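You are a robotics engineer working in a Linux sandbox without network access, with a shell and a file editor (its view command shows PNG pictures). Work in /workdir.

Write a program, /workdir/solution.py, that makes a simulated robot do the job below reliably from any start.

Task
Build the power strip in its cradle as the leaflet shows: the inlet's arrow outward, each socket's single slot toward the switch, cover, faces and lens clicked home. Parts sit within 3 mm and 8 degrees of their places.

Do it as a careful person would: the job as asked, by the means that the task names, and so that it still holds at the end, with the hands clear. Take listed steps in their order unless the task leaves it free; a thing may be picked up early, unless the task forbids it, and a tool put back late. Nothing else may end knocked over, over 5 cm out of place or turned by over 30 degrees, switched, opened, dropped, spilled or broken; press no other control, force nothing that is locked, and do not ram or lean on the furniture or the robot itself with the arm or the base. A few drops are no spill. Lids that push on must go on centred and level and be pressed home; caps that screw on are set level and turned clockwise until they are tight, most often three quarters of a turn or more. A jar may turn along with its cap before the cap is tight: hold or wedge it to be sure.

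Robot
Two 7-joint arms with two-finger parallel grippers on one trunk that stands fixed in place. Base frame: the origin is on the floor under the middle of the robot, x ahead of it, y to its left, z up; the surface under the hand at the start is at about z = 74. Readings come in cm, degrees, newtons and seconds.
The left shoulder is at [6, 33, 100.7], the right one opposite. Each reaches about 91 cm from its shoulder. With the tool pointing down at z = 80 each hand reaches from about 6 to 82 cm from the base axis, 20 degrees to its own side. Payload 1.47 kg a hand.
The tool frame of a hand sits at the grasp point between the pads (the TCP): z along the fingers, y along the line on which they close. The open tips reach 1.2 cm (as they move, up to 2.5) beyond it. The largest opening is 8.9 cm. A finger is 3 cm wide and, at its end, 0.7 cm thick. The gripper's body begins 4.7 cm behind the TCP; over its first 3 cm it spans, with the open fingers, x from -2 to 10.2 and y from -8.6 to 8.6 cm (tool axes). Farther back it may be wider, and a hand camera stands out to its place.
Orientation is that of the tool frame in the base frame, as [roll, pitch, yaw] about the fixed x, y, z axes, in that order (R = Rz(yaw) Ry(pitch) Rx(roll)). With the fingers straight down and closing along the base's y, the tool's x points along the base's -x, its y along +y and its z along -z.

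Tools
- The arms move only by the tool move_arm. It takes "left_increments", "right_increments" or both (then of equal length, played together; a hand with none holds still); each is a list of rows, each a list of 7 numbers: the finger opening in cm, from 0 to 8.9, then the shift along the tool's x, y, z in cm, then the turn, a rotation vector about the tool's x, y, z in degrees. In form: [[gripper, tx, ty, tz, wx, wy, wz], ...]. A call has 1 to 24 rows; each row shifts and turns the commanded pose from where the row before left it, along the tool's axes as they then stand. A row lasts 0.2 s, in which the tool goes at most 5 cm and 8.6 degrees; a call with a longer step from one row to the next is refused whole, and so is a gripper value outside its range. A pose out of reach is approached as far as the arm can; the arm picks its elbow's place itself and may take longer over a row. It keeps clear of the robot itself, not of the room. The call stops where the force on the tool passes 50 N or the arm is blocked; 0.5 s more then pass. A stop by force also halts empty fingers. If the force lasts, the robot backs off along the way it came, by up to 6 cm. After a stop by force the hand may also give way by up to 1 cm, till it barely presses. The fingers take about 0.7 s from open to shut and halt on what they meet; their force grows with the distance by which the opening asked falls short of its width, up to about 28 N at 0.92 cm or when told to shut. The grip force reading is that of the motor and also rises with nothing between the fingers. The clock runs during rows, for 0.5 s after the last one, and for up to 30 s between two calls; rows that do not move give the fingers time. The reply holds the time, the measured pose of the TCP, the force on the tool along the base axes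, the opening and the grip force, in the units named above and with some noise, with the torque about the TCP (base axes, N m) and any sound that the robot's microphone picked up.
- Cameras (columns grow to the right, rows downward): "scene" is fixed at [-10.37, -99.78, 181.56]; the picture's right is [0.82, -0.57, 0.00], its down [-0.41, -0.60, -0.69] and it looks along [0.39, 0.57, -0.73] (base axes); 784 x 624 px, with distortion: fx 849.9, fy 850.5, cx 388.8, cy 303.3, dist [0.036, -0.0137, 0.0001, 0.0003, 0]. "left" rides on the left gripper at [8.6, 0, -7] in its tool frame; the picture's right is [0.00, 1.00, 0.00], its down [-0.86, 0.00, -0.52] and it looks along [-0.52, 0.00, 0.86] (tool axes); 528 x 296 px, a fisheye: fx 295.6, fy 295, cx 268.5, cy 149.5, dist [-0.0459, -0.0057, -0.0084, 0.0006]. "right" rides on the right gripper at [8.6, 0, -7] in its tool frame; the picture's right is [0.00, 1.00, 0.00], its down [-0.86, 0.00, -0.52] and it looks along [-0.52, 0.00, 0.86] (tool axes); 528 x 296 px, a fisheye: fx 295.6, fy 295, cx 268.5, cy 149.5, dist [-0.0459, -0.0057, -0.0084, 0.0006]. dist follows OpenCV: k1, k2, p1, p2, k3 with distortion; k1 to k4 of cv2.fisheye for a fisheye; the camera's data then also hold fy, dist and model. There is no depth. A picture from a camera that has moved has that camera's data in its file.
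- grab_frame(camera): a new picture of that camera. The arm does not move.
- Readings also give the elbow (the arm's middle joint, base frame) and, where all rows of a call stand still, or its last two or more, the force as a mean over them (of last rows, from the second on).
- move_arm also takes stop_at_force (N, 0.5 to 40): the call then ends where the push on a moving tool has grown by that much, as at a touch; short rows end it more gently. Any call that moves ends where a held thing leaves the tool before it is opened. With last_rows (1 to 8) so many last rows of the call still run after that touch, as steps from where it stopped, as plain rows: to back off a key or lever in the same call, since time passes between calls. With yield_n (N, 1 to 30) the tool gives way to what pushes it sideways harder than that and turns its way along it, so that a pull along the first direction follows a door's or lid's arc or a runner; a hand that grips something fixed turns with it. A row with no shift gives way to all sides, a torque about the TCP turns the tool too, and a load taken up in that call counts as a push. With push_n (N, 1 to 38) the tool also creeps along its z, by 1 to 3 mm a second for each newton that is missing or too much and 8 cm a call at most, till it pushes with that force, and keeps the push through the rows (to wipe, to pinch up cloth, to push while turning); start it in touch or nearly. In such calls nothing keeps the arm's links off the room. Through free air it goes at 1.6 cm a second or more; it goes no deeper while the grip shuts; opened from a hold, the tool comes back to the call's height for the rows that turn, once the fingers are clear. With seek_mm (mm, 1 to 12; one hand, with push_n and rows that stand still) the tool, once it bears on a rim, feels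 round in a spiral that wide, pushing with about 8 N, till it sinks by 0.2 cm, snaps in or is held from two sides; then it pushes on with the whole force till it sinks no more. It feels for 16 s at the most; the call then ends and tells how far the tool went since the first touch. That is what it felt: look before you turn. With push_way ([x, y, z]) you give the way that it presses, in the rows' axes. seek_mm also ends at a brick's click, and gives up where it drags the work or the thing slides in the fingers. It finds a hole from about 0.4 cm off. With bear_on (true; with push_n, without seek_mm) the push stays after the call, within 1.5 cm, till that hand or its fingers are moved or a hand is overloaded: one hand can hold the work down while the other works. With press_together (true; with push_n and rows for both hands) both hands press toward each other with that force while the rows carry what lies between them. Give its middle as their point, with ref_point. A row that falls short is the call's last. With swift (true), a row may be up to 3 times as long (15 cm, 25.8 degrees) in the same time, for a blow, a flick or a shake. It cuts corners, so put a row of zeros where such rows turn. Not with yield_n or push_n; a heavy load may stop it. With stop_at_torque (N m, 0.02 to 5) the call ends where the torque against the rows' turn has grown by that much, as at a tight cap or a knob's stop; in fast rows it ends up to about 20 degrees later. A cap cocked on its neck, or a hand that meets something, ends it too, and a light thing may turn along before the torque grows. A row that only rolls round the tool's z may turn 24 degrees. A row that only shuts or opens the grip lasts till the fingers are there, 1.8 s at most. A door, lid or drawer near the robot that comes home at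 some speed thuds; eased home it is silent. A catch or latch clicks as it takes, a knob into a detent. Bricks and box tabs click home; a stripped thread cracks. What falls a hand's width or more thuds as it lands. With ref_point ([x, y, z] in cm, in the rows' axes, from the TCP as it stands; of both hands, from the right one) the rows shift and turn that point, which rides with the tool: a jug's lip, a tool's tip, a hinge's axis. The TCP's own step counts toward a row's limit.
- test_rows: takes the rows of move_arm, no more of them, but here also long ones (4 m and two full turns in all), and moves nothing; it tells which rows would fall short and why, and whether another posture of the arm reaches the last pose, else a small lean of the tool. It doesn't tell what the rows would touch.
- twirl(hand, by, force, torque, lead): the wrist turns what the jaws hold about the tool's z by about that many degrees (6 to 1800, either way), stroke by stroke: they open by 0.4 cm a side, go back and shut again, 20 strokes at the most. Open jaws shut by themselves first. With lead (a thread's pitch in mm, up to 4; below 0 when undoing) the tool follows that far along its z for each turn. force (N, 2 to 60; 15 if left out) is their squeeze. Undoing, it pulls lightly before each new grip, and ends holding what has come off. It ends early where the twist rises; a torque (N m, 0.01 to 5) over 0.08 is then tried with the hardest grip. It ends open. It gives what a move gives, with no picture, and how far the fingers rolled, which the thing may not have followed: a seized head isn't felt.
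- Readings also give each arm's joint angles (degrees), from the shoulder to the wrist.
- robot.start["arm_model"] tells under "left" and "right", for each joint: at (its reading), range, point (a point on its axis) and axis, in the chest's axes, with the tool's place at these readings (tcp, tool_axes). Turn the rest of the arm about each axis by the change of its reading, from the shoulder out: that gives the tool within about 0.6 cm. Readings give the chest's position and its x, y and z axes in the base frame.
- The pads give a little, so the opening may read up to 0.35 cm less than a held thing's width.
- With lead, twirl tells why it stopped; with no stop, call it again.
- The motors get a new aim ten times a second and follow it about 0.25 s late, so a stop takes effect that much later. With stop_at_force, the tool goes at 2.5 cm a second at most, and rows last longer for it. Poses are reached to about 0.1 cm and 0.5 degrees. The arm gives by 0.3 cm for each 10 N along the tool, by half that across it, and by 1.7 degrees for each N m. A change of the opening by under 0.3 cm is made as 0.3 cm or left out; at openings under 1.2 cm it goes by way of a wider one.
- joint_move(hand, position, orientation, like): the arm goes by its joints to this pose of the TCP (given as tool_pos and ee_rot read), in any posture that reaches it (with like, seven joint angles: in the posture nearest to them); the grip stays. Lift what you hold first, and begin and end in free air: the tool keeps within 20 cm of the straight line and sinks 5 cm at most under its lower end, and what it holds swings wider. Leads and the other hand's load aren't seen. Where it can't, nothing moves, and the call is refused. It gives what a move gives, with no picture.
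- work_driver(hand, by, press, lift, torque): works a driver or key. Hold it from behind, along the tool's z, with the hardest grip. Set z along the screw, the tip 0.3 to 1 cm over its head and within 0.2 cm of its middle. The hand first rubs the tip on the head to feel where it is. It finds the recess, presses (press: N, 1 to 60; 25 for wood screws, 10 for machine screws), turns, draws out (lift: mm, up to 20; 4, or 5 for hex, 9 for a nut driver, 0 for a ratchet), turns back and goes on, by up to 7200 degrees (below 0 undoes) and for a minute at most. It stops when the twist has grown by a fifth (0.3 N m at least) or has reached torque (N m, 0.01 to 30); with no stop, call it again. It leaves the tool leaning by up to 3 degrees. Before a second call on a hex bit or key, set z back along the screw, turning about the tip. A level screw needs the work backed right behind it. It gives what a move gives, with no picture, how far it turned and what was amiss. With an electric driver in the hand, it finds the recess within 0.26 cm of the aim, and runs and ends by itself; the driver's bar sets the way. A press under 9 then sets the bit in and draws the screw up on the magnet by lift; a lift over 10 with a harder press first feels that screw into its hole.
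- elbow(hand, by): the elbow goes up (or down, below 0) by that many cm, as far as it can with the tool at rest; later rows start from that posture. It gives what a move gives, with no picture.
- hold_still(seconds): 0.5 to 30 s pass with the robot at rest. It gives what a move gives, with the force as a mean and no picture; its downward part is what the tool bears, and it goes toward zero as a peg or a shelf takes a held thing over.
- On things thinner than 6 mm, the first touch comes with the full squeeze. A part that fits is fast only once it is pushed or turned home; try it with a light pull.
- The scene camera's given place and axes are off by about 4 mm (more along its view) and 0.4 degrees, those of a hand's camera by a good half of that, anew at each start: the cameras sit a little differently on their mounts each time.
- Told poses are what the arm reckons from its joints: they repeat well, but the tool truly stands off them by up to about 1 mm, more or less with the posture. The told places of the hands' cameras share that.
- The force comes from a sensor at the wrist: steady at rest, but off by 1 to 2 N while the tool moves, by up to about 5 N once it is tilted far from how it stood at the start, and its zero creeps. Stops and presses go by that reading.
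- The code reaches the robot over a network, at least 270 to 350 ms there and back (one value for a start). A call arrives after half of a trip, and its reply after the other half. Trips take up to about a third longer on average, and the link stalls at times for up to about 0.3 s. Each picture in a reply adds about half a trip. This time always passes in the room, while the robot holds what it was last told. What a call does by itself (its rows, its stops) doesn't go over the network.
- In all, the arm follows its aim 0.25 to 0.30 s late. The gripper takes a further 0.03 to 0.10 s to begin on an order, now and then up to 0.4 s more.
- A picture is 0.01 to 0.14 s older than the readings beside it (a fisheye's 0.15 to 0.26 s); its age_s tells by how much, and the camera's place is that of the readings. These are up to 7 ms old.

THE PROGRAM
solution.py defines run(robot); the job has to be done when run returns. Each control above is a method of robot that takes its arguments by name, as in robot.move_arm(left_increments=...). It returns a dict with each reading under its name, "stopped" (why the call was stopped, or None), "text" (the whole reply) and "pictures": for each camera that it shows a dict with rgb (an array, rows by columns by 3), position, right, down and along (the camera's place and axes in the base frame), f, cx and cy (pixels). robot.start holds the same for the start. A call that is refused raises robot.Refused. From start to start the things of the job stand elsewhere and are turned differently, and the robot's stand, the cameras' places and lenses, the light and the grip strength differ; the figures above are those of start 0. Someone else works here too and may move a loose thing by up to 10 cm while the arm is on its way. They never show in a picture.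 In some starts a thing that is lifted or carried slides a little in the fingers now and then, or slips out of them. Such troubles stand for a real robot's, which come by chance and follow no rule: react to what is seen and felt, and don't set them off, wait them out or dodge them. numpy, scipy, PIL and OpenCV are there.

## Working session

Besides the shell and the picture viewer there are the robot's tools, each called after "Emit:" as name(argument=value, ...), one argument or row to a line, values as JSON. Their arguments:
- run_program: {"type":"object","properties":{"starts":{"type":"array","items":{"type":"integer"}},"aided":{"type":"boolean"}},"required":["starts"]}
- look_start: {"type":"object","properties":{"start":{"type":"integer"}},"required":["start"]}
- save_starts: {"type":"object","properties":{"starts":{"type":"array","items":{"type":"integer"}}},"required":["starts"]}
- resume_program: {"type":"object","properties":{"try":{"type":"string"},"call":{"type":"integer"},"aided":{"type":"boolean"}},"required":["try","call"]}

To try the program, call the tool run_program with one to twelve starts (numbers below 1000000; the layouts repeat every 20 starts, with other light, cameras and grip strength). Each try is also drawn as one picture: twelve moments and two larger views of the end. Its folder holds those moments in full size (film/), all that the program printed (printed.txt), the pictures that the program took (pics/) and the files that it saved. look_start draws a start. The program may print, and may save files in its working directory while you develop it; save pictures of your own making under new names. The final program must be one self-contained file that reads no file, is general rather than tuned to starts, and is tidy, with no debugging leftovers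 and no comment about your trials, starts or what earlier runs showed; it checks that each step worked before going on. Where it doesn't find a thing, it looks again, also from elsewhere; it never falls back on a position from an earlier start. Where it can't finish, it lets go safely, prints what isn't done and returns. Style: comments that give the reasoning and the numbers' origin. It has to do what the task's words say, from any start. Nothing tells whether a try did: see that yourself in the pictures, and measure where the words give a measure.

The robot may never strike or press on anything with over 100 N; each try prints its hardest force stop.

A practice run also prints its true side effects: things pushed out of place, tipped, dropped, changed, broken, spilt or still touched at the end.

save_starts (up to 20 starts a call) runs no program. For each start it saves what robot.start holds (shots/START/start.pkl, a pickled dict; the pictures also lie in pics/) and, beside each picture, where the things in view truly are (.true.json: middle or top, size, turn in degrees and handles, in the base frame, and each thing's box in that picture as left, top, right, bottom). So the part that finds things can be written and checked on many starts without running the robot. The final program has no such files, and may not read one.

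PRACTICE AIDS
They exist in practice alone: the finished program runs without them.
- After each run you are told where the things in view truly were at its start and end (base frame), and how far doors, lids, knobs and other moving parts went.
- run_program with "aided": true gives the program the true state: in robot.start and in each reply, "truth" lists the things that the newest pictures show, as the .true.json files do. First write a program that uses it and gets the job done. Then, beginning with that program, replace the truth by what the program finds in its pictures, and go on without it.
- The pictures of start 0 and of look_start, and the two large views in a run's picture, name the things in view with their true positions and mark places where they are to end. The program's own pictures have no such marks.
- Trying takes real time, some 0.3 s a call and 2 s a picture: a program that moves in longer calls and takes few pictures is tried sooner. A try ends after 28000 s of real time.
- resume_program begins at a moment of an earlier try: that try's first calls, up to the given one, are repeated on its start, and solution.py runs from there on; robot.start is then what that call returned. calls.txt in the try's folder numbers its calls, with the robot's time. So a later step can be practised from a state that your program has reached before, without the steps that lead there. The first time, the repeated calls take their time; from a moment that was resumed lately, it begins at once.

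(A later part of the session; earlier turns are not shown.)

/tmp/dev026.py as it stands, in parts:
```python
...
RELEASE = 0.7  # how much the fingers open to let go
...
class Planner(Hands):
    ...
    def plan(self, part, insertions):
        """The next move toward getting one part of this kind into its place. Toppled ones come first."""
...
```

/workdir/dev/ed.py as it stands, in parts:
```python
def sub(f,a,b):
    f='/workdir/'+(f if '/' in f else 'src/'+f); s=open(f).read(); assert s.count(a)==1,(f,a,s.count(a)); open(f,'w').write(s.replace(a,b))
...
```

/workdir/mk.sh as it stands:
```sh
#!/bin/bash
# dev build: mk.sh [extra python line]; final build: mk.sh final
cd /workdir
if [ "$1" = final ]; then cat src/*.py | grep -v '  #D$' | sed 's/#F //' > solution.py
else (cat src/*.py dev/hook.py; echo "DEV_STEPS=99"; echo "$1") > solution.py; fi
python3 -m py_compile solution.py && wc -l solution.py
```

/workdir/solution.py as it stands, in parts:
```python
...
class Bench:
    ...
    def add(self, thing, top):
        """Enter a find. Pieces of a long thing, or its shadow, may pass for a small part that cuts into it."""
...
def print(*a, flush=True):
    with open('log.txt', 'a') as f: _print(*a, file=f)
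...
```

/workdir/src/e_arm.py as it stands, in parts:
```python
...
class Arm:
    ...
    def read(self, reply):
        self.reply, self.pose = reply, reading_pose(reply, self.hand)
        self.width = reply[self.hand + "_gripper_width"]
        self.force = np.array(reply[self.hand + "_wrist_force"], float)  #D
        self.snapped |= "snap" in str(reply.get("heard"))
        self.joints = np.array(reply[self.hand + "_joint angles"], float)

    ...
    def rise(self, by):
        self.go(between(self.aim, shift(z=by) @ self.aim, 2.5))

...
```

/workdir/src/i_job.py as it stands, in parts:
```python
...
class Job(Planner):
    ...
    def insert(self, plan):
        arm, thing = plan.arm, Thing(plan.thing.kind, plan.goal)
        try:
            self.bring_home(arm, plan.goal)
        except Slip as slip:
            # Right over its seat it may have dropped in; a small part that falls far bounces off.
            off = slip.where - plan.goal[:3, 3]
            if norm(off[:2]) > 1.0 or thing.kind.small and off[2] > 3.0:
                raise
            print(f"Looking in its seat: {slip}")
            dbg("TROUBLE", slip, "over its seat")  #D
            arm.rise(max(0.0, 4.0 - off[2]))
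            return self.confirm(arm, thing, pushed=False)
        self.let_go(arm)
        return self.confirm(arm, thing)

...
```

```bash
cd /workdir && cat > /tmp/e.py <<'EOF'
exec(open('/workdir/dev/ed.py').read())
sub('i_job.py', """            arm.rise(max(0.0, 4.0 - off[2]))
""", """            arm.opening = plan.width + RELEASE
            arm.rise(max(0.0, 4.0 - off[2]))
""")
EOF
python3 /tmp/e.py; cat src/a_base.py src/b_vision.py
```

```text
"""Build the power strip in its cradle, in the leaflet's order.

Everything is measured with the hand cameras. A survey from above finds the cradle and the parts by their
colours and edges; a touch gives the table's height, and the cradle serves to calibrate both cameras. Each
part is then looked at again from close by, taken, sighted together with the strip, lowered till it touches,
pressed home and checked. One that has been moved or has fallen is searched for and stood up again.
"""
import collections
import contextlib
import copy
import functools
import itertools

import cv2
import numpy as np
from scipy import ndimage
from scipy.spatial import ConvexHull
from scipy.spatial.transform import Rotation

# --------------------------------------------------------------------------------------------------
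# Poses are 4 x 4 matrices; lengths are in cm and angles in degrees.
# --------------------------------------------------------------------------------------------------

inv = np.linalg.inv
norm = np.linalg.norm


def shift(x=0.0, y=0.0, z=0.0):
    T = np.eye(4)
    T[:3, 3] = x, y, z
    return T


def turn(x=0.0, y=0.0, z=0.0):
    """The pose turned by a rotation vector."""
    T = np.eye(4)
    T[:3, :3] = cv2.Rodrigues(np.radians(np.array([x, y, z], float)))[0]
    return T


def twist(v):
    """Six numbers (shift, rotation vector) as a pose."""
    return shift(*v[:3]) @ turn(*v[3:])


def untwist(T):
    return np.r_[T[:3, 3], Rotation.from_matrix(T[:3, :3]).as_rotvec(degrees=True)]


def apply(T, points):
    return np.asarray(points, float) @ T[:3, :3].T + T[:3, 3]


def wrap(angle):
    return (angle + 180.0) % 360.0 - 180.0


def heading(T):
    """The turn about the vertical, read from the y axis, which a lean of the tool leaves level."""
    return np.degrees(np.arctan2(-T[0, 1], T[1, 1]))


def tool_pose(position, yaw, lean=0.0):
    """Fingers down. At yaw 0 the camera is on the -x side; a lean above 0 lifts it over the tips."""
    return shift(*position) @ turn(z=yaw) @ turn(y=180.0 + lean)


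def lean_of(T):
    R = (turn(z=-heading(T)) @ T)[:3, :3]
    return np.degrees(np.arctan2(-R[0, 2], -R[2, 2]))


# --------------------------------------------------------------------------------------------------
# Seeing: the edges of a known shape are fitted to the edges in the pictures
# --------------------------------------------------------------------------------------------------

def box(sx, sy, z0, z1, x=0.0, y=0.0, bevel=(0, 0, 0, 0), bevel_height=0.0):
    """The corners of a box; bevel draws its top in on the -x, +x, -y and +y side."""
    xs, ys = (x - sx / 2, x + sx / 2), (y - sy / 2, y + sy / 2)
    top = itertools.product((xs[0] + bevel[0], xs[1] - bevel[1]), (ys[0] + bevel[2], ys[1] - bevel[3]), (z1,))
    return np.array(list(itertools.product(xs, ys, (z0, z1 - bevel_height))) + list(top))


def drum(radius, z0, z1, sides=20):
    a = np.arange(sides) * 2 * np.pi / sides
    return np.array([(radius * np.cos(t), radius * np.sin(t), z) for t in a for z in (z0, z1)])


def hidden(planes, eye, points):
    """Which points lie behind or inside one of the convex solids given by their planes (solids, n, 4)."""
    at_points = planes[..., :3] @ points.T.astype(np.float32) + planes[..., 3:]
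    rate = (planes[..., :3] @ eye.astype(np.float32) + planes[..., 3])[..., None] - at_points
    cross = -at_points / np.where(np.abs(rate) < 1e-6, 1e-6, rate)
    enter = np.where(rate <= -1e-6, cross, 0).max(1)
    leave = np.where(rate > -1e-6, cross, 1).min(1)
    return (enter < leave).any(0)


class Shape:
    """Convex solids, and points along their edges and round the polygons printed on the first one."""

    def __init__(self, solids, prints=(), step=0.15, plain=(), rounding=0.0):
        """Solids numbered in plain only hide things; rounding is the radius of the first solid's edges."""
        self.solids, self.prints, self.settings = solids, prints, (step, plain, rounding)
        corners = np.vstack(solids)
        self.low, self.high = corners.min(0), corners.max(0)
        hulls = [ConvexHull(s) for s in solids]
        faces = [np.unique(h.equations.round(5), axis=0) for h in hulls]
        most = max(map(len, faces))
        planes = np.array([np.vstack([f] + [f[:1]] * (most - len(f))) for f in faces], np.float32)
        self.planes = planes + np.float32([0, 0, 0, 0.012])  # drawn in, so that no edge hides itself
        self.bounds = np.float32([np.c_[np.vstack([np.eye(3), -np.eye(3)]), np.r_[-self.high, self.low]]])
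        edges = []
        for p in prints:
            out = faces[0][np.argmax(faces[0] @ np.append(p.mean(0), 1)), :3]
            edges += [(a, b, out, out, -1) for a, b in zip(p, np.roll(p, 1, 0))]
        for k, h in enumerate(hulls):
            for i, j in zip(np.repeat(np.arange(len(h.simplices)), 3), h.neighbors.ravel()):
                n1, n2 = h.equations[i, :3], h.equations[j, :3]
                if i < j and n1 @ n2 < 0.9999 and k not in plain:
                    edges.append((*h.points[np.intersect1d(h.simplices[i], h.simplices[j])], n1, n2, k))
        rows = []
        for a, b, n1, n2, k in edges:
            length = norm(b - a)
            margin = min(0.08, length / 2)  # corners are blurred
            n = max(int((length - 2 * margin) / step) + 1, 3 * (k < 0))
            for t in margin + (np.arange(n) + 0.5) / n * (length - 2 * margin):
                rows.append(np.r_[a + (b - a) * t / length, (b - a) / length, n1, n2, k])
        rows = np.array(rows).reshape(-1, 13)
        # Where an edge runs in or along another solid there is no line to be seen.
        inside = (planes[..., :3] @ rows[:, :3].T + planes[..., 3:]).max(1) < 0.01
        rows = rows[(inside.sum(0) <= 1) | (rows[:, 12] < 0)]
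        self.points, self.tangents, self.side1, self.side2 = np.split(rows[:, :12], 4, axis=1)
        self.rounding = rounding * (rows[:, 12:13] == 0)
        # The facets of a round thing show only at its outline.
        self.smooth = ((self.side1 * self.side2).sum(1) > 0.9) & (rows[:, 12] >= 0)

    def placed(self, T):
        return Shape([apply(T, s) for s in self.solids], [apply(T, p) for p in self.prints], *self.settings)

    def visible(self, eye):
        """The edge points seen from eye (in the shape's own frame): their numbers and where they show."""
        sight = eye - self.points
        front1, front2 = (sight * self.side1).sum(1) > 0, (sight * self.side2).sum(1) > 0
        index = np.flatnonzero(np.where(self.smooth, front1 != front2, front1 | front2))
        index = index[~hidden(self.planes, eye, self.points[index])]
        # A rounded edge shows where the sight line grazes it, or else half way round.
        corner = (self.side1 + self.side2)[index]
        graze = np.cross(self.tangents[index], sight[index])
        graze *= np.sign((graze * corner).sum(1, keepdims=True))
        out = np.where((front1 != front2)[index, None], graze, corner)
        out /= norm(out, axis=1, keepdims=True) + 1e-9
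        return index, self.points[index] + self.rounding[index] * (out - corner)

    def distances(self, points, enough=2.0):
        """How far outside the points (in the shape's own frame) lie, up to enough."""
        near = ((points > self.low - enough) & (points < self.high + enough)).all(1)
        away = np.full(len(points), enough)
        away[near] = (self.planes[..., :3] @ points[near].T.astype(np.float32) + self.planes[..., 3:]).max(1).min(0)
        return np.minimum(away, enough)


def gap(a, pose_a, b, pose_b):
    """The room between two shapes, up to 2 cm; below zero where they cut into each other."""
    T = inv(pose_a) @ pose_b
    return min(a.distances(apply(T, b.points)).min(), b.distances(apply(inv(T), a.points)).min())


def sample(image, uv):
    """The image's values at pixel places of any shape."""
    flat = uv.reshape(-1, 2).astype(np.float32)
    grid = np.resize(flat, (len(flat) // 256 + 1, 256, 2))
    values = cv2.remap(image, grid, None, cv2.INTER_LINEAR, borderMode=cv2.BORDER_REPLICATE)
    return values.reshape(grid.shape[0] * 256, -1)[:len(flat)].reshape(uv.shape[:-1] + image.shape[2:])


UNLIKELY = 0.008  # the support that a fit must gain to stray by one standard deviation


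def clearness(contrast):
    """From 0 for the grain of a picture (2 grey levels a pixel) to 1 for any plain edge."""
    return np.clip((contrast - 2.0) / 10.0, 0, 1)


def told_pose(picture):
    T = shift(*picture["position"])
    T[:3, :3] = Rotation.from_matrix(np.array([picture["right"], picture["down"], picture["along"]]).T).as_matrix()
    return T


class View:
    """One picture. arm.lens is the error of the camera's told place, which calibrating finds."""

    def __init__(self, picture, arm):
        self.arm, self.data = arm, picture
        self.rgb = np.asarray(picture["rgb"])[..., :3]
        self.image = cv2.GaussianBlur(self.rgb.astype(np.float32), (0, 0), 0.6)
        self.told = told_pose(picture)
        self.tool = self.told @ inv(arm.mount)
        self.fingers = finger_shape(round(arm.width, 1))
        self.screens = [(self.fingers, self.tool)]  # what may stand in front of the thing looked at

    @property
    def pose(self):
        return self.told @ twist(self.arm.lens)

    def pixels(self, q):
        """Points in the camera's frame to pixels, by OpenCV's fisheye model."""
        c, k = self.data, self.data["dist"]
        r = np.hypot(q[..., 0], q[..., 1]) + 1e-9
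        a = np.minimum(np.arctan2(r, q[..., 2]), 1.35)  # the polynomial turns back beyond that
        b = a * a
        s = a * (1 + b * (k[0] + b * (k[1] + b * (k[2] + b * k[3])))) / r
        return np.stack([q[..., 0] * s * c["f"] + c["cx"], q[..., 1] * s * c["fy"] + c["cy"]], -1)

    def project(self, points):
        return self.pixels(apply(inv(self.pose), points))

    def within(self, uv, margin=4):
        rows, columns = self.rgb.shape[:2]
        return ((uv > margin) & (uv < (columns - 1 - margin, rows - 1 - margin))).all(-1)

    def behind(self, things):
        """The same view, knowing that these things hide what lies behind them."""
        view = copy.copy(self)
        view.screens = self.screens + [(t.kind.shape, t.pose) for t in things]
        return view

    def screened(self, points):
        """Which points (base frame) are behind the screens."""
        behind = np.zeros(len(points), bool)
        eye = self.pose[:3, 3]
        for shape, pose in self.screens:
            back = inv(pose)
            local, local_eye = apply(back, points), apply(back, eye)
            near = np.flatnonzero(hidden(shape.bounds, local_eye, local) & ~behind)
            behind[near] = hidden(shape.planes, local_eye, local[near])
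        return behind

    def slopes(self, uv, normal, reach):
        """How steeply the colour changes along each normal, at every half pixel within reach."""
        steps = np.arange(-2 * int(np.ceil(reach)) - 1, 2 * int(np.ceil(reach)) + 2) / 2
        along = normal[:, ::-1] * (1, -1)
        line = uv[:, None] + steps[None, :, None] * normal[:, None]
        profile = sum(sample(self.image, line + s * along[:, None]) for s in (-1.0, 0.0, 1.0)) / 3
        return steps[1:-1], norm(profile[:, 2:] - profile[:, :-2], axis=-1)

    def edge_offsets(self, uv, normal, reach):
        """How far along each normal the likeliest edge lies (pixels), and its contrast."""
        steps, slope = self.slopes(uv, normal, reach + 1)
        before, peak, after = slope[:, :-2], slope[:, 1:-1], slope[:, 2:]
        merit = np.sqrt(peak) * np.exp(-(steps[1:-1] / reach) ** 2) * ((peak >= before) & (peak > after))
        best = (np.arange(len(uv)), merit.argmax(1))
        bend = np.minimum(before[best] - 2 * peak[best] + after[best], -1e-6)
        offset = steps[1:-1][best[1]] + np.clip(0.25 * (before[best] - after[best]) / bend, -0.5, 0.5)
        return offset, peak[best] * (merit[best] > 0)

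    def likely_offsets(self, uv, normal, moves):
        """Up to four unlike ways to move the points together onto edges, the best first.

        moves holds their pixels per standard deviation of each unknown. Thin walls have edges side by
        side, where the nearest is often the wrong one, so many moves are drawn and the best are improved.
        """
        ways, sizes, _ = np.linalg.svd(moves, full_matrices=False)
        moves = (ways * sizes)[:, sizes > 0.2 * np.sqrt(len(uv))]
        some = slice(None, None, len(uv) // 250 + 1)
        steps, slope = self.slopes(uv[some], normal[some], min(45.0, 3 + 2.5 * norm(moves, axis=1).max()))
        peaks = clearness(slope) * (slope >= ndimage.maximum_filter1d(slope, 3))
        random = np.random.default_rng(0)
        tries = np.zeros((1, moves.shape[1]))
        for count, scatter, blur in ((3000, 1.0, 2.0), (40, 0.25, 1.3), (40, 0.08, 1.0)):
            field = np.max([np.roll(peaks, i, 1) * np.exp(-(i / 2 / blur) ** 2) for i in range(-6, 7)], axis=0)
            near = tries + scatter * random.standard_normal((count, *tries.shape))
            near[0] = tries
            index = np.clip(np.rint(2 * (near @ moves[some].T - steps[0])).astype(int), 0, len(steps) - 1)
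            merit = field[np.arange(len(field)), index].mean(-1) - UNLIKELY * (near ** 2).sum(-1)
            if len(tries) == 1:
                tries = near[np.argsort(-merit[:, 0])[:30], 0]
            else:
                tries = near[merit.argmax(0), np.arange(30)][np.argsort(-merit.max(0))]
        found = []
        for offsets in tries @ moves.T:
            if all(np.abs(offsets - other).max() > 2.5 for other in found):
                found.append(offsets)
        return found[:4]


def seen_edges(view, shape, in_camera):
    """The shape's edge points that the view shows: numbers, places, pixels and normals in the picture."""
    index, local = shape.visible(inv(in_camera)[:3, 3])
    points = apply(in_camera, local)
    uv = view.pixels(points)
    along = view.pixels(points + 0.01 * shape.tangents[index] @ in_camera[:3, :3].T) - uv
    length = norm(along, axis=1)
    keep = view.within(uv) & (length * norm(points, axis=1) > 0.003 * view.data["f"])  # not seen end on
    keep[keep] = ~view.screened(apply(view.pose, points[keep]))
    return index[keep], local[keep], uv[keep], along[keep, ::-1] * (1, -1) / length[keep, None]


def support(view, uv, normal):
    """For each point: 1 where a clear edge runs through it, down to 0."""
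    if len(uv) == 0:
        return np.zeros(0)
    offset, contrast = view.edge_offsets(uv, normal, 2)
    return clearness(contrast) * np.exp(-offset ** 2)


def linearised(terms, x):
    """For each picture: its view, the edge points' pixels and normals, and how they move with x."""
    for _, group in itertools.groupby(terms, lambda term: id(term[0].image)):
        rows = []
        for view, shape, place in group:
            T = place(x)
            _, local, uv, normal = seen_edges(view, shape, T)
            if len(uv):
                moved = np.array([apply(place(x + dx), local) for dx in np.eye(len(x)) * 1e-3])
                rows.append((uv, normal, ((view.pixels(moved) - uv) * normal).sum(-1).T * 1e3))
        if rows:
            yield (view, *map(np.vstack, zip(*rows)))


def stepped(x, spread, J, miss, weight, scales):
    """One step of least squares that heeds the less a point, the farther it stays beyond the scale."""
    step = np.zeros(len(x))
    for scale in scales:
        w = weight / (1 + ((miss - J @ step) / scale) ** 2) ** 2
        step = np.linalg.solve(J.T @ (J * w[:, None]) + np.diag(spread ** -2.0), J.T @ (w * miss) - x / spread ** 2)
    return x + step


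def refined(terms, spread, x):
    """From x to the nearest edges. Gives the new x and the mean support."""
    for reach in (2.5, 1.5, 1.5):
        seen = [(J, *view.edge_offsets(uv, normal, reach)) for view, uv, normal, J in linearised(terms, x)]
        if not seen:
            return x, 0.0
        J, miss, contrast = map(np.concatenate, zip(*seen))
        weight, last = clearness(contrast), x
        x = stepped(x, spread, J, miss, weight, [0.35 * reach] * 4)
    return x, (weight * np.exp(-(miss - J @ (x - last)) ** 2)).mean()


def fit_edges(terms, spread, search=True):
    """Find the numbers x that lay the shapes' edges on the pictures' edges; gives x and the mean support.

    Each term is (view, shape, function from x to the shape's pose in the camera's frame); spread is how
    far each number is expected from zero.
    """
    spread = np.asarray(spread, float)
    starts = [np.zeros(len(spread))]
    seen = list(linearised(terms, starts[0])) if search else []
    for misses in zip(*(view.likely_offsets(uv, normal, J * spread) for view, uv, normal, J in seen)):
        starts.append(stepped(starts[0], spread, np.vstack([s[3] for s in seen]), np.concatenate(misses),
                              1.0, (100, 8, 4, 2)))
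    fits = [refined(terms, spread, x) for x in starts]
    return max(fits, key=lambda fit: fit[1] - UNLIKELY * ((fit[0] / spread) ** 2).sum())
```

```bash
cd /workdir && cat src/c_parts.py src/f_bench.py
```

```text
# --------------------------------------------------------------------------------------------------
# The kit. Sizes were taken from hand-camera pictures of the parts. A part's frame has z = 0 at its
# foot and x along the finished strip, with the switch end at -x.
# --------------------------------------------------------------------------------------------------

TABLE, LIGHT, DARK, RED, AMBER, GREEN, TAKEN = 1, 2, 4, 8, 16, 32, 64  # colour classes, as bits
PITCH, SOCKETS = 5.2, (-2.6, 2.6, 7.8, 13.0)
INLET_X, SWITCH_X, LAMP_X = -14.2, -10.2, -6.8
RAIL_X, RAIL_Y = 5.01, 1.9
PLATE, FLOOR, RIM, LID = 0.75, 0.3, 1.1, 3.1  # heights of the cradle's plate, the shell's floor and rim, the cover
SIDES = (-1, 1)


def walls(sx, sy, thick, z0, z1, x=0.0):
    """Four walls round a pocket of sx by sy."""
    return ([box(thick, sy + 2 * thick, z0, z1, x + s * (sx + thick) / 2) for s in SIDES]
            + [box(sx + 2 * thick, thick, z0, z1, x, s * (sy + thick) / 2) for s in SIDES])


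def patch(sx, sy, z, x=0.0, y=0.0, angle=0.0):
    """The corners of a rectangle on a level face."""
    corners = [(u * sx / 2, v * sy / 2, 0) for u, v in ((-1, -1), (1, -1), (1, 1), (-1, 1))]
    return apply(shift(x, y, z) @ turn(z=angle), corners)


class Kind:
    """One sort of thing: its edges, its coloured patches, and how it can be taken.

    It is looked for where its telltale colours show. turns is how many ways round it looks the same.
    A grip is (turn of the hand from closing along the part's y, width between the pads, height of the
    fingertips over its foot, place along its x); spare grips serve only to bring it nearer.
    """

    def __init__(self, name, shape, paint, telltale=None, count=1, turns=2, grips=(), spare_grips=()):
        self.name, self.shape, self.paint, self.telltale = name, shape, paint, telltale or paint[0][1]
        self.count, self.turns, self.grips, self.spare_grips = count, turns, list(grips), list(spare_grips)
        self.size = shape.high - shape.low
        self.length = float(self.size.max())
        self.long, self.small = self.length > 9, self.length < 9  # each thing is under 5 cm or 10 cm and more
        self.middle = (shape.high + shape.low) / 2
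        self.part, self.lie = self, np.eye(4)  # the kind that it is when upright, and that one's pose in this
        self.toppled = []  # the ways in which it may come to lie after a fall, each a kind of its own

    def lying(self, tilt, turns, angles):
        """The kind that it is when tilted so. angles are the turns of a hand that is to take it."""
        corners = apply(tilt, np.vstack(self.shape.solids))
        low, high = corners.min(0), corners.max(0)
        lie, size = shift(*-(low + high)[:2] / 2, -low[2]) @ tilt, high - low

        def grip(angle):
            return angle, size[1 - angle // 90 % 2], max(0.1, min(size[2] / 2 - 0.1, 0.25), size[2] - 2.0), 0

        paint = [(apply(lie, corners), colour) for corners, colour in self.paint]
        kind = Kind("toppled " + self.name, self.shape.placed(lie), paint, self.telltale, turns=turns,
                    grips=[grip(a) for a in angles], spare_grips=[grip(90)] * (90 not in angles and self.small))
        kind.part, kind.lie = self, lie
        return kind

    @property
    def stray(self):
        """Whether it lies in none of the ways in which it can on a bare table."""
        return self is not self.part and self not in self.part.toppled


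def cradle_kind():
    plate, mark = box(38.0, 9.2, 0, PLATE), patch(1.17, 0.77, PLATE, -10.0, -4.0)
    guides = [box(0.6, 6.8, PLATE, 1.45, s * 16.35, 0, (0.2 * (s > 0), 0.2 * (s < 0), 0, 0), 0.2) for s in SIDES]
    guides += [box(4.75, 0.55, PLATE, 1.45, s * 13.88, u * 3.125, (0, 0, 0.2 * (u > 0), 0.2 * (u < 0)), 0.2)
               for s in SIDES for u in SIDES]
    shape = Shape([plate] + guides, [mark], step=0.3, rounding=0.08)
    return Kind("cradle", shape, [(plate, LIGHT)] + [(g, DARK | LIGHT) for g in guides] + [(mark, RED)], turns=1)


def shell_kind():
    solids = [box(31.9, 5.5, 0.05, FLOOR)] + walls(31.4, 5.0, 0.3, 0.1, RIM)
    pockets = [(2.26, 3.06, 0.82, INLET_X), (2.06, 2.66, 1.04, SWITCH_X), (1.08, 2.28, 1.4, LAMP_X)]
    for sx, sy, top, x in pockets + [(3.05, 2.66, 0.72, x) for x in SOCKETS]:
        solids += walls(sx, sy, 0.23, 0.1, top, x)
    for s in SIDES:
        solids += [box(1.22, 0.24, 0.2, 1.8, x, s * 2.37) for x in (-8.6, 5.4)]  # the cover's catches
        solids += [box(0.82, 0.19, 0.2, RIM, x, s * RAIL_Y + u * 0.345) for x in (0.0, 10.4) for u in SIDES]
        solids += [box(0.21, 0.56, 0.2, RIM, RAIL_X + u * 10.17, s * RAIL_Y) for u in SIDES]
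        solids += [box(0.35, 0.35, 0.2, 1.8, u * 15.43, s * 2.34) for u in SIDES]
    return Kind("shell", Shape(solids, step=0.3, plain=[0]), [(box(32.0, 5.6, 0, RIM), LIGHT)], turns=1,
                grips=[(0, 5.6, 0.2, x) for x in (0.0, -2.0, 2.0, -4.5, 4.5)])


def cover_kind():
    body = box(32.0, 5.6, 0, LID)
    holes = [patch(3.6, 3.2, LID, x) for x in SOCKETS]
    holes += [patch(0.92, 0.92, LID, LAMP_X), patch(2.19, 2.78, LID, SWITCH_X)]
    paint = [(body, LIGHT)] + [(h, TABLE | DARK) for h in holes]
    return Kind("cover", Shape([body], holes, step=0.3, rounding=0.3), paint, turns=1,
                grips=[(0, 5.6, 1.2, x) for x in (0.0, -2.0, 2.0, -4.5, 4.5)])


def plain_kind(name, paint, prints=(), rounding=0.0, **more):
    """A thing whose coloured solids are all there is to its shape."""
    solids = [corners for corners, _ in paint if np.ptp(corners[:, 2]) > 0]
    return Kind(name, Shape(solids, prints, step=0.3 if np.ptp(solids[0][:, 0]) > 9 else 0.12, rounding=rounding),
                paint, **more)


METAL = AMBER | DARK | GREEN  # brass mirrors the table from the side
ARROW = np.array([(-0.77, 0, 3.0), (0.65, -0.66, 3.0), (0.65, 0.66, 3.0)])
SLOTS = [patch(0.89, 0.26, 1.48, -0.79)] + [patch(0.89, 0.26, 1.48, 0.51, s * 0.75, -30 * s) for s in SIDES]
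COPPER = [patch(1.2, 0.4, 1.7, x) for x in (-7.8, -2.6, 2.6, 7.8)]  # over a rail's top edge, 0.9 cm down its sides
COPPER += [patch(1.2, 0.9, s * 0.2, x, 1.25)[:, [0, 2, 1]] for x in (-7.8, -2.6, 2.6, 7.8) for s in SIDES]
ON_REST = [shift(0, s * RAIL_Y, 0.4) for s in SIDES]

CRADLE, SHELL, COVER = cradle_kind(), shell_kind(), cover_kind()
# A rail is taken beside the shell's catch at its middle, and no deeper than the shell's rim allows.
RAIL = plain_kind("rail", [(box(20.0, 0.4, 0, 1.7), METAL)], COPPER, telltale=AMBER, count=2,
                  grips=[(0, 0.4, 0.95, x) for x in (-2.2, 2.2, -2.8, 2.8)])
REST = plain_kind("rail rest", [(box(10.0, 5.55, 0, 0.42), METAL)]
                  + [(box(1.2, 5.6, 0.42, 1.08, s * 4.4), METAL) for s in SIDES])
RACK = plain_kind("rails on their rest", REST.paint + [(apply(T, RAIL.paint[0][0]), METAL) for T in ON_REST],
                  telltale=AMBER)
INLET = plain_kind("inlet", [(box(2.2, 3.0, 0, 3.0), DARK), (ARROW, LIGHT)], [ARROW], turns=1,
                   grips=[(90, 2.2, 1.6, 0), (0, 3.0, 1.6, 0)])
SWITCH = plain_kind("switch", [(box(2.0, 2.6, 0, 4.03, 0, 0, (0.2,) * 4, 0.2), DARK), (box(1.5, 2.1, 4.03, 4.4), RED)],
                    telltale=DARK | RED, grips=[(0, 2.6, 2.2, 0), (90, 2.0, 2.4, 0)])
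RESISTOR = plain_kind("resistor", [(drum(0.5, -1.0, 1.0)[:, [0, 2, 1]] + (0, 0, 0.5), RED)],
                      grips=[(90, 1.0, 0.27, 0)], spare_grips=[(0, 3.8, 0.15, 0)])
BLOCK = plain_kind("contact block", [(box(3.0, 2.6, 0, 1.7), DARK | AMBER)]
                   + [(w, DARK) for w in walls(1.68, 2.22, 0.2, 1.7, 2.04)] + [(box(1.0, 2.68, 0.7, 1.6), METAL)],
                   telltale=DARK, count=4, grips=[(90, 3.0, 0.85, 0), (0, 2.65, 0.5, 0)])
SHUTTER = plain_kind("shutter", [(box(1.41, 2.01, 0.05, 1.2, 0, 0, (0.15,) * 4, 0.17), AMBER)], count=4,
                     grips=[(0, 2.0, 0.55, 0), (90, 1.4, 0.55, 0)])
FACE = plain_kind("socket face", [(box(4.42, 4.2, 0.63, 1.48), LIGHT), (box(3.5, 3.1, 0, 0.63), LIGHT | DARK)], SLOTS,
                  rounding=0.18, count=4, turns=1, grips=[(0, 4.2, 0.87, 0), (90, 4.4, 0.87, 0)])
LENS = plain_kind("lens", [(drum(0.755, 0.64, 1.44), GREEN), (drum(0.41, 0, 0.64), GREEN | DARK)], turns=12,
                  grips=[(a, 1.5, 0.8, 0) for a in range(0, 180, 30)])
SMALL_KINDS = (INLET, SWITCH, RESISTOR, BLOCK, SHUTTER, FACE, LENS)
# A toppled part is taken from the sides from which a lean of the hand can tip it toward its feet.
RAIL.toppled = [RAIL.lying(turn(x=90), 1, [0])]
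for part in (INLET, SWITCH, BLOCK, SHUTTER, FACE, LENS):
    part.toppled = [part.lying(turn(y=-90) @ turn(z=side), 1, [0]) for side in range(0, 360 // part.turns, 90)]
    part.toppled.append(part.lying(turn(x=180), part.turns, range(0, 360, 90)))


class Thing:
    def __init__(self, kind, pose, seen_from=0.0):
        self.kind, self.pose = kind, pose
        self.seen_from = seen_from  # how far off the camera was that told what it is; 0 if that is certain
        self.might_be = None  # the kind of part, missing and perhaps toppled, that it could be mistaken for
        self.loose = kind is not CRADLE

    @property
    def middle(self):
        return apply(self.pose, self.kind.middle)

    def moved(self, x):
        """Its pose after a shift and a turn about its middle (six numbers, base axes)."""
        return shift(*self.middle) @ twist(x) @ shift(*-self.middle) @ self.pose

    def as_stray(self):
        """A tilted part as a level thing of a kind of its own, with y the best way to close on it."""
        part, axes = self.kind, self.pose[:3, :3].T
        if part in (RESISTOR, LENS):  # square to the axis of what is round
            x, y, _ = np.cross(axes[1 if part is RESISTOR else 2], (0, 0, 1))
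        else:
            x, y, _ = min(axes, key=lambda axis: abs(axis[2]))
        kind = part.lying(turn(z=np.degrees(np.arctan2(x, y))) @ self.pose, 1, [0])
        kind.spare_grips *= part is not RESISTOR  # its leads stand out at the ends
        return Thing(kind, self.pose @ inv(kind.lie))


# --------------------------------------------------------------------------------------------------
# The hand, in the tool's frame. Sizes are the task's, filled in from the other hand's pictures.
# --------------------------------------------------------------------------------------------------

def tip_reach(width):
    """How far the tips stand beyond the TCP: they swing on 5.47 cm links (found by touch)."""
    return 2.54 - 5.47 + np.sqrt(5.47 ** 2 - (width / 2 - 0.95) ** 2)


def finger_solids(width, more=0.0):
    """Pad, rib and links of both fingers, all grown by more."""
    tip, solids = tip_reach(width), []
    for s in SIDES:
        def slab(wide, inner, outer, z):
            return [(x * (wide + more), s * (width / 2 + y), tip + z + more)
                    for x in SIDES for y in (inner - more, outer + more)]
        solids += [slab(1.5, 0, 0.68, 0) + slab(1.5, 0, 0.68, -4.5),
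                   slab(1.2, 0.6, 1.3, -1.0) + slab(1.2, 0.6, 1.3, -4.5),
                   slab(1.9, 0.1, 1.6, -3.9) + slab(1.9, -0.3, 5.2 - 0.12 * width, -6.6)]
    return [np.array(s) for s in solids]


@functools.lru_cache(None)
def finger_shape(width):
    """What the fingers hide from the camera, with a margin for its blur and its mounting."""
    return Shape(finger_solids(width, 0.15), step=0.5)


@functools.lru_cache(None)
def hand_shape(width):
    body = [box(4.0, 17.2, -9.0, -5.2), box(7.2, 11.2, -14.0, -4.7), box(3.0, 6.0, -14.0, -9.0, -5.0),
            box(7.0, 5.0, -11.0, -5.2, 6.8), box(10.0, 10.0, -30.0, -14.0)]
    return Shape(finger_solids(width) + body, step=0.4)


# --------------------------------------------------------------------------------------------------
# What is known of the table
# --------------------------------------------------------------------------------------------------

class Bench:
    CELL = 0.5
    SPOTS = np.dstack(np.meshgrid(np.arange(0, 125, CELL), np.arange(-100, 100, CELL), indexing="ij"))

    def __init__(self, level):
        self.level = level
        self.things = []
        self.bare = np.zeros(self.SPOTS.shape[:2], bool)  # where the table top has been seen
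        self.stands = []  # tall things that are not of the kit, as shapes in the base frame
        self.upset = None  # the kind of part that may lie toppled, since one has fallen or gone missing

    def all_of(self, kind):
        return [t for t in self.things if t.kind.part is kind]

    def loose(self, kind):
        return [t for t in self.all_of(kind) if t.loose]

    def fixed(self):
        """The cradle and what has been built into it."""
        return [t for t in self.things if not t.loose]

    def note_table(self, view):
        top = TopView(view, self.level)
        uv = top.cast(np.insert(self.SPOTS, 2, self.level, axis=2)).astype(np.float32)
        self.bare |= cv2.remap(top.labels, uv, None, cv2.INTER_NEAREST) == TABLE

    def outline(self):
        """The corners of the table top, as cells of the map."""
        seen = cv2.morphologyEx(self.bare.astype(np.uint8), cv2.MORPH_OPEN, np.ones((5, 5)))
        if not seen.any():
            raise Trouble("the table was not seen")
        return cv2.convexHull(cv2.findNonZero(seen))[:, 0]

    def over_table(self, thing):
        """A small part may lie half on the table's rim; a long thing found there is the rim itself."""
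        row, column = (thing.middle[:2] - self.SPOTS[0, 0]) / self.CELL
        inward = cv2.pointPolygonTest(self.outline(), (column, row), True) * self.CELL
        return inward > (1.0 if thing.kind.long else -1.2)

    def top_view(self, view):
        columns, rows = self.outline().T
        return TopView(view, self.level, self.SPOTS[rows, columns])

    def note_all(self, views):
        """Start from a set of pictures. The table's outline comes first, since it tells what lies on it."""
        for view in views:
            self.note_table(view)
        for view in views:
            self.note(view)
        self.mark_stands()

    def note(self, view, afresh=None):
        """Bring the list of things up to date with a picture; afresh is one to be found anew in it."""
        self.note_table(view)
        top = self.top_view(view)
        doubted = []
        for thing in sorted(self.things, key=lambda t: t.loose):
            distance, long = norm(thing.middle - top.eye), thing.kind.long
            if thing.loose and top.covers(thing):
                match = top.match(thing)
                if match.in_view > (0.3 if long else 0.9) and match.table > 0.45:
                    self.things.remove(thing)
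                    dbg("gone", thing.kind.name, thing.middle, match[:-1])  #D
                    continue
                if not long and match.in_view > 0.99 and distance < (9 if thing is afresh else 0.75) * thing.seen_from:
                    self.things.remove(thing)
                    doubted.append(thing)
                    continue
            top.take(thing)
        self.look_on_rest(top)
        # Long things take long to look for, so that is done only while one is missing.
        kinds = [k for k in (CRADLE, SHELL, COVER, RAIL) if len(self.all_of(k)) < k.count]
        kinds += [RACK] * (RAIL in kinds and not self.all_of(REST))
        for thing in top.find(kinds + list(SMALL_KINDS) + (self.upset.toppled if self.upset else [])):
            self.add(thing, top)
        for old in doubted:
            new = min(self.things, key=lambda t: norm(t.middle - old.middle), default=None)
            if new is None or norm(new.middle - old.middle) > 2:
                self.things.append(old)
            elif new.kind is old.kind and norm(new.middle - old.middle) < 0.6:
                new.might_be = old.might_be
        dbg_view("note", view, self.things)  #D

    def look_on_rest(self, top):
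        """For rails in the rest's two slots, where they begin, and where one that slips may drop back."""
        for rest, T in itertools.product(self.all_of(REST), ON_REST):
            rail = Thing(RAIL, rest.pose @ T, norm(rest.middle - top.eye))
            if len(self.all_of(RAIL)) < RAIL.count and top.covers(rail):
                rail = fit_thing(rail, top.view)
                match = top.match(rail)
                if (match.in_view > 0.7 and match.table < 0.2 and shows(top.view, rail)
                        and all(norm(rail.middle - t.middle) > 3 for t in self.all_of(RAIL))):
                    self.things.append(rail)
                    top.take(rail)

    def add(self, thing, top):
        """Enter a find. Pieces of a long thing, or its shadow, may pass for a small part that cuts into it."""
        clash = [t for t in self.things if gap(t.kind.shape, t.pose, thing.kind.shape, thing.pose) < -0.15]
        if thing.kind.long:
            self.things = [t for t in self.things if t not in clash or t.kind.long or not t.loose]
        elif any(t.kind.long for t in clash):
            return
        if thing.kind is RACK:
            self.things.append(Thing(REST, thing.pose, thing.seen_from))
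            self.look_on_rest(top)
        elif self.over_table(thing) and all(norm(thing.middle - t.middle) > 1.2 for t in self.things):
            if self.upset and self.upset.toppled and self.upset.telltale & thing.kind.telltale:
                thing.might_be = self.upset
            self.things.append(thing)

    def identify(self, thing, views):
        """Put in the thing's place what pictures from all round show it to be, if anything."""
        self.things.remove(thing)
        top = self.top_view(views[0])
        for other in self.things:
            top.take(other)
        kinds = [k for k in [*SMALL_KINDS, RAIL, *thing.might_be.toppled]
                 if k.telltale & thing.might_be.telltale and k.long == thing.kind.long]
        guesses = [Thing(k, top.best_match(k, top.cast(thing.middle)).thing.pose) for k in kinds]
        guesses += [Thing(k, thing.pose) for k in dict.fromkeys(kinds + [thing.kind])]  # a sheen may spoil the colours
        best = sharpened(guesses, [view.behind(self.things) for view in views])
        for v in views: dbg_view("identify", v, [best])  #D
        if shows(views[0].behind(self.things), best):
            self.things.append(best)

    def mark_stands(self):
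        """Any large piece of the table that nothing of the kit accounts for is taken for the leaflet's stand.

        It gets the stand's 35 cm of height, and leans away from the robot by 14 degrees (the stand's is 17).
        """
        unknown = np.zeros(self.bare.shape, np.uint8)
        cv2.fillConvexPoly(unknown, self.outline(), 1)
        unknown[self.bare | grown(self.footprints(), 2)] = 0
        count, number = cv2.connectedComponents(cv2.morphologyEx(unknown, cv2.MORPH_OPEN, np.ones((15, 15))))
        self.stands = []
        for n in range(1, count):
            foot = self.SPOTS[number == n]
            hull = ConvexHull(foot)
            lengths = norm(np.diff(foot[hull.simplices], axis=1)[:, 0], axis=1)
            front = hull.equations[np.argmax(-lengths * hull.equations[:, 0])]
            foot = foot[hull.vertices]
            depth = -(foot @ front[:2] + front[2])
            crest = foot - np.maximum(35 * np.tan(np.radians(14)) - depth, 0)[:, None] * front[:2]
            solid = np.vstack([np.insert(foot, 2, self.level, axis=1), np.insert(crest, 2, self.level + 35, axis=1)])
            self.stands.append(Shape([solid], step=1.0))
            dbg("stand", foot.tolist(), front)  #D

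    def cells(self, points):
        return ((points[..., :2] - self.SPOTS[0, 0]) / self.CELL).round().astype(np.int32)

    def at(self, chart, points):
        """The values of a map under the points; those beyond it get its border's."""
        return chart[tuple(np.clip(self.cells(points), 0, np.array(chart.shape) - 1).T)]

    def footprints(self):
        covered = np.zeros(self.bare.shape, np.uint8)
        for thing in self.things:
            foot = self.cells(apply(thing.pose, np.vstack(thing.kind.shape.solids)))
            cv2.fillConvexPoly(covered, cv2.convexHull(foot[:, ::-1].copy()), 1)
        return covered > 0

    def table(self):
        """The map of bare table, without the specks in it."""
        return cv2.morphologyEx(self.bare.astype(np.uint8), cv2.MORPH_CLOSE, np.ones((3, 3)))

    def spaces(self):
        """The map of how far the nearest thing is, or the table's edge."""
        return cv2.distanceTransform(self.table() * ~self.footprints(), cv2.DIST_L2, 3) * self.CELL

    def clear_for(self, kind, pose, but=None):
        """Whether such a thing would lie wholly on bare table there, 2 cm from all else."""
        return self.at(self.table(), apply(pose, kind.shape.points)).all() and self.room(kind.shape, pose, [but]) >= 2.0

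    def room_to_stands(self, shape, pose):
        return min([2.0] + [gap(stand, np.eye(4), shape, pose) for stand in self.stands])

    def room(self, shape, pose, skip=()):
        """How far a shape at that pose is from the nearest thing, up to 2 cm."""
        points = apply(pose, shape.points)
        low = points[points[:, 2] < self.level + 8]  # nothing of the kit stands higher
        near = [t for t in self.things if t not in skip
                and norm(low - t.middle, axis=1).min(initial=99) < 0.75 * t.kind.length + 2]
        return min([self.room_to_stands(shape, pose)] + [gap(t.kind.shape, t.pose, shape, pose) for t in near])
```

```bash
cd /workdir && ./mk.sh final && grep -n "dbg\|DEV\|#D\|#F\|traceback\|open(\|pickle\|truth" solution.py; awk 'length>120{print FILENAME": "FNR": "length}' solution.py; python3 -m pyflakes solution.py 2>&1 | head; python3 - <<'EOF'
import ast,re,collections
src=open('/workdir/solution.py').read()
t=ast.parse(src)
names=set()
for n in ast.walk(t):
    if isinstance(n,(ast.FunctionDef,ast.ClassDef)): names.add(n.name)
    if isinstance(n,ast.Name) and isinstance(n.ctx,ast.Store): names.add(n.id)
    if isinstance(n,ast.Attribute) and isinstance(n.ctx,ast.Store): names.add(n.attr)
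    if isinstance(n,ast.arg): names.add(n.arg)
    if isinstance(n,ast.alias): names.add(n.name)
for k in sorted(names):
    if len(re.findall(r'\b'+re.escape(k)+r'\b',src))<2: print('once',k)
EOF
cp solution.py final_v1.py
```

```text
2078 solution.py
python3.13: No module named pyflakes
once numpy
once run
```

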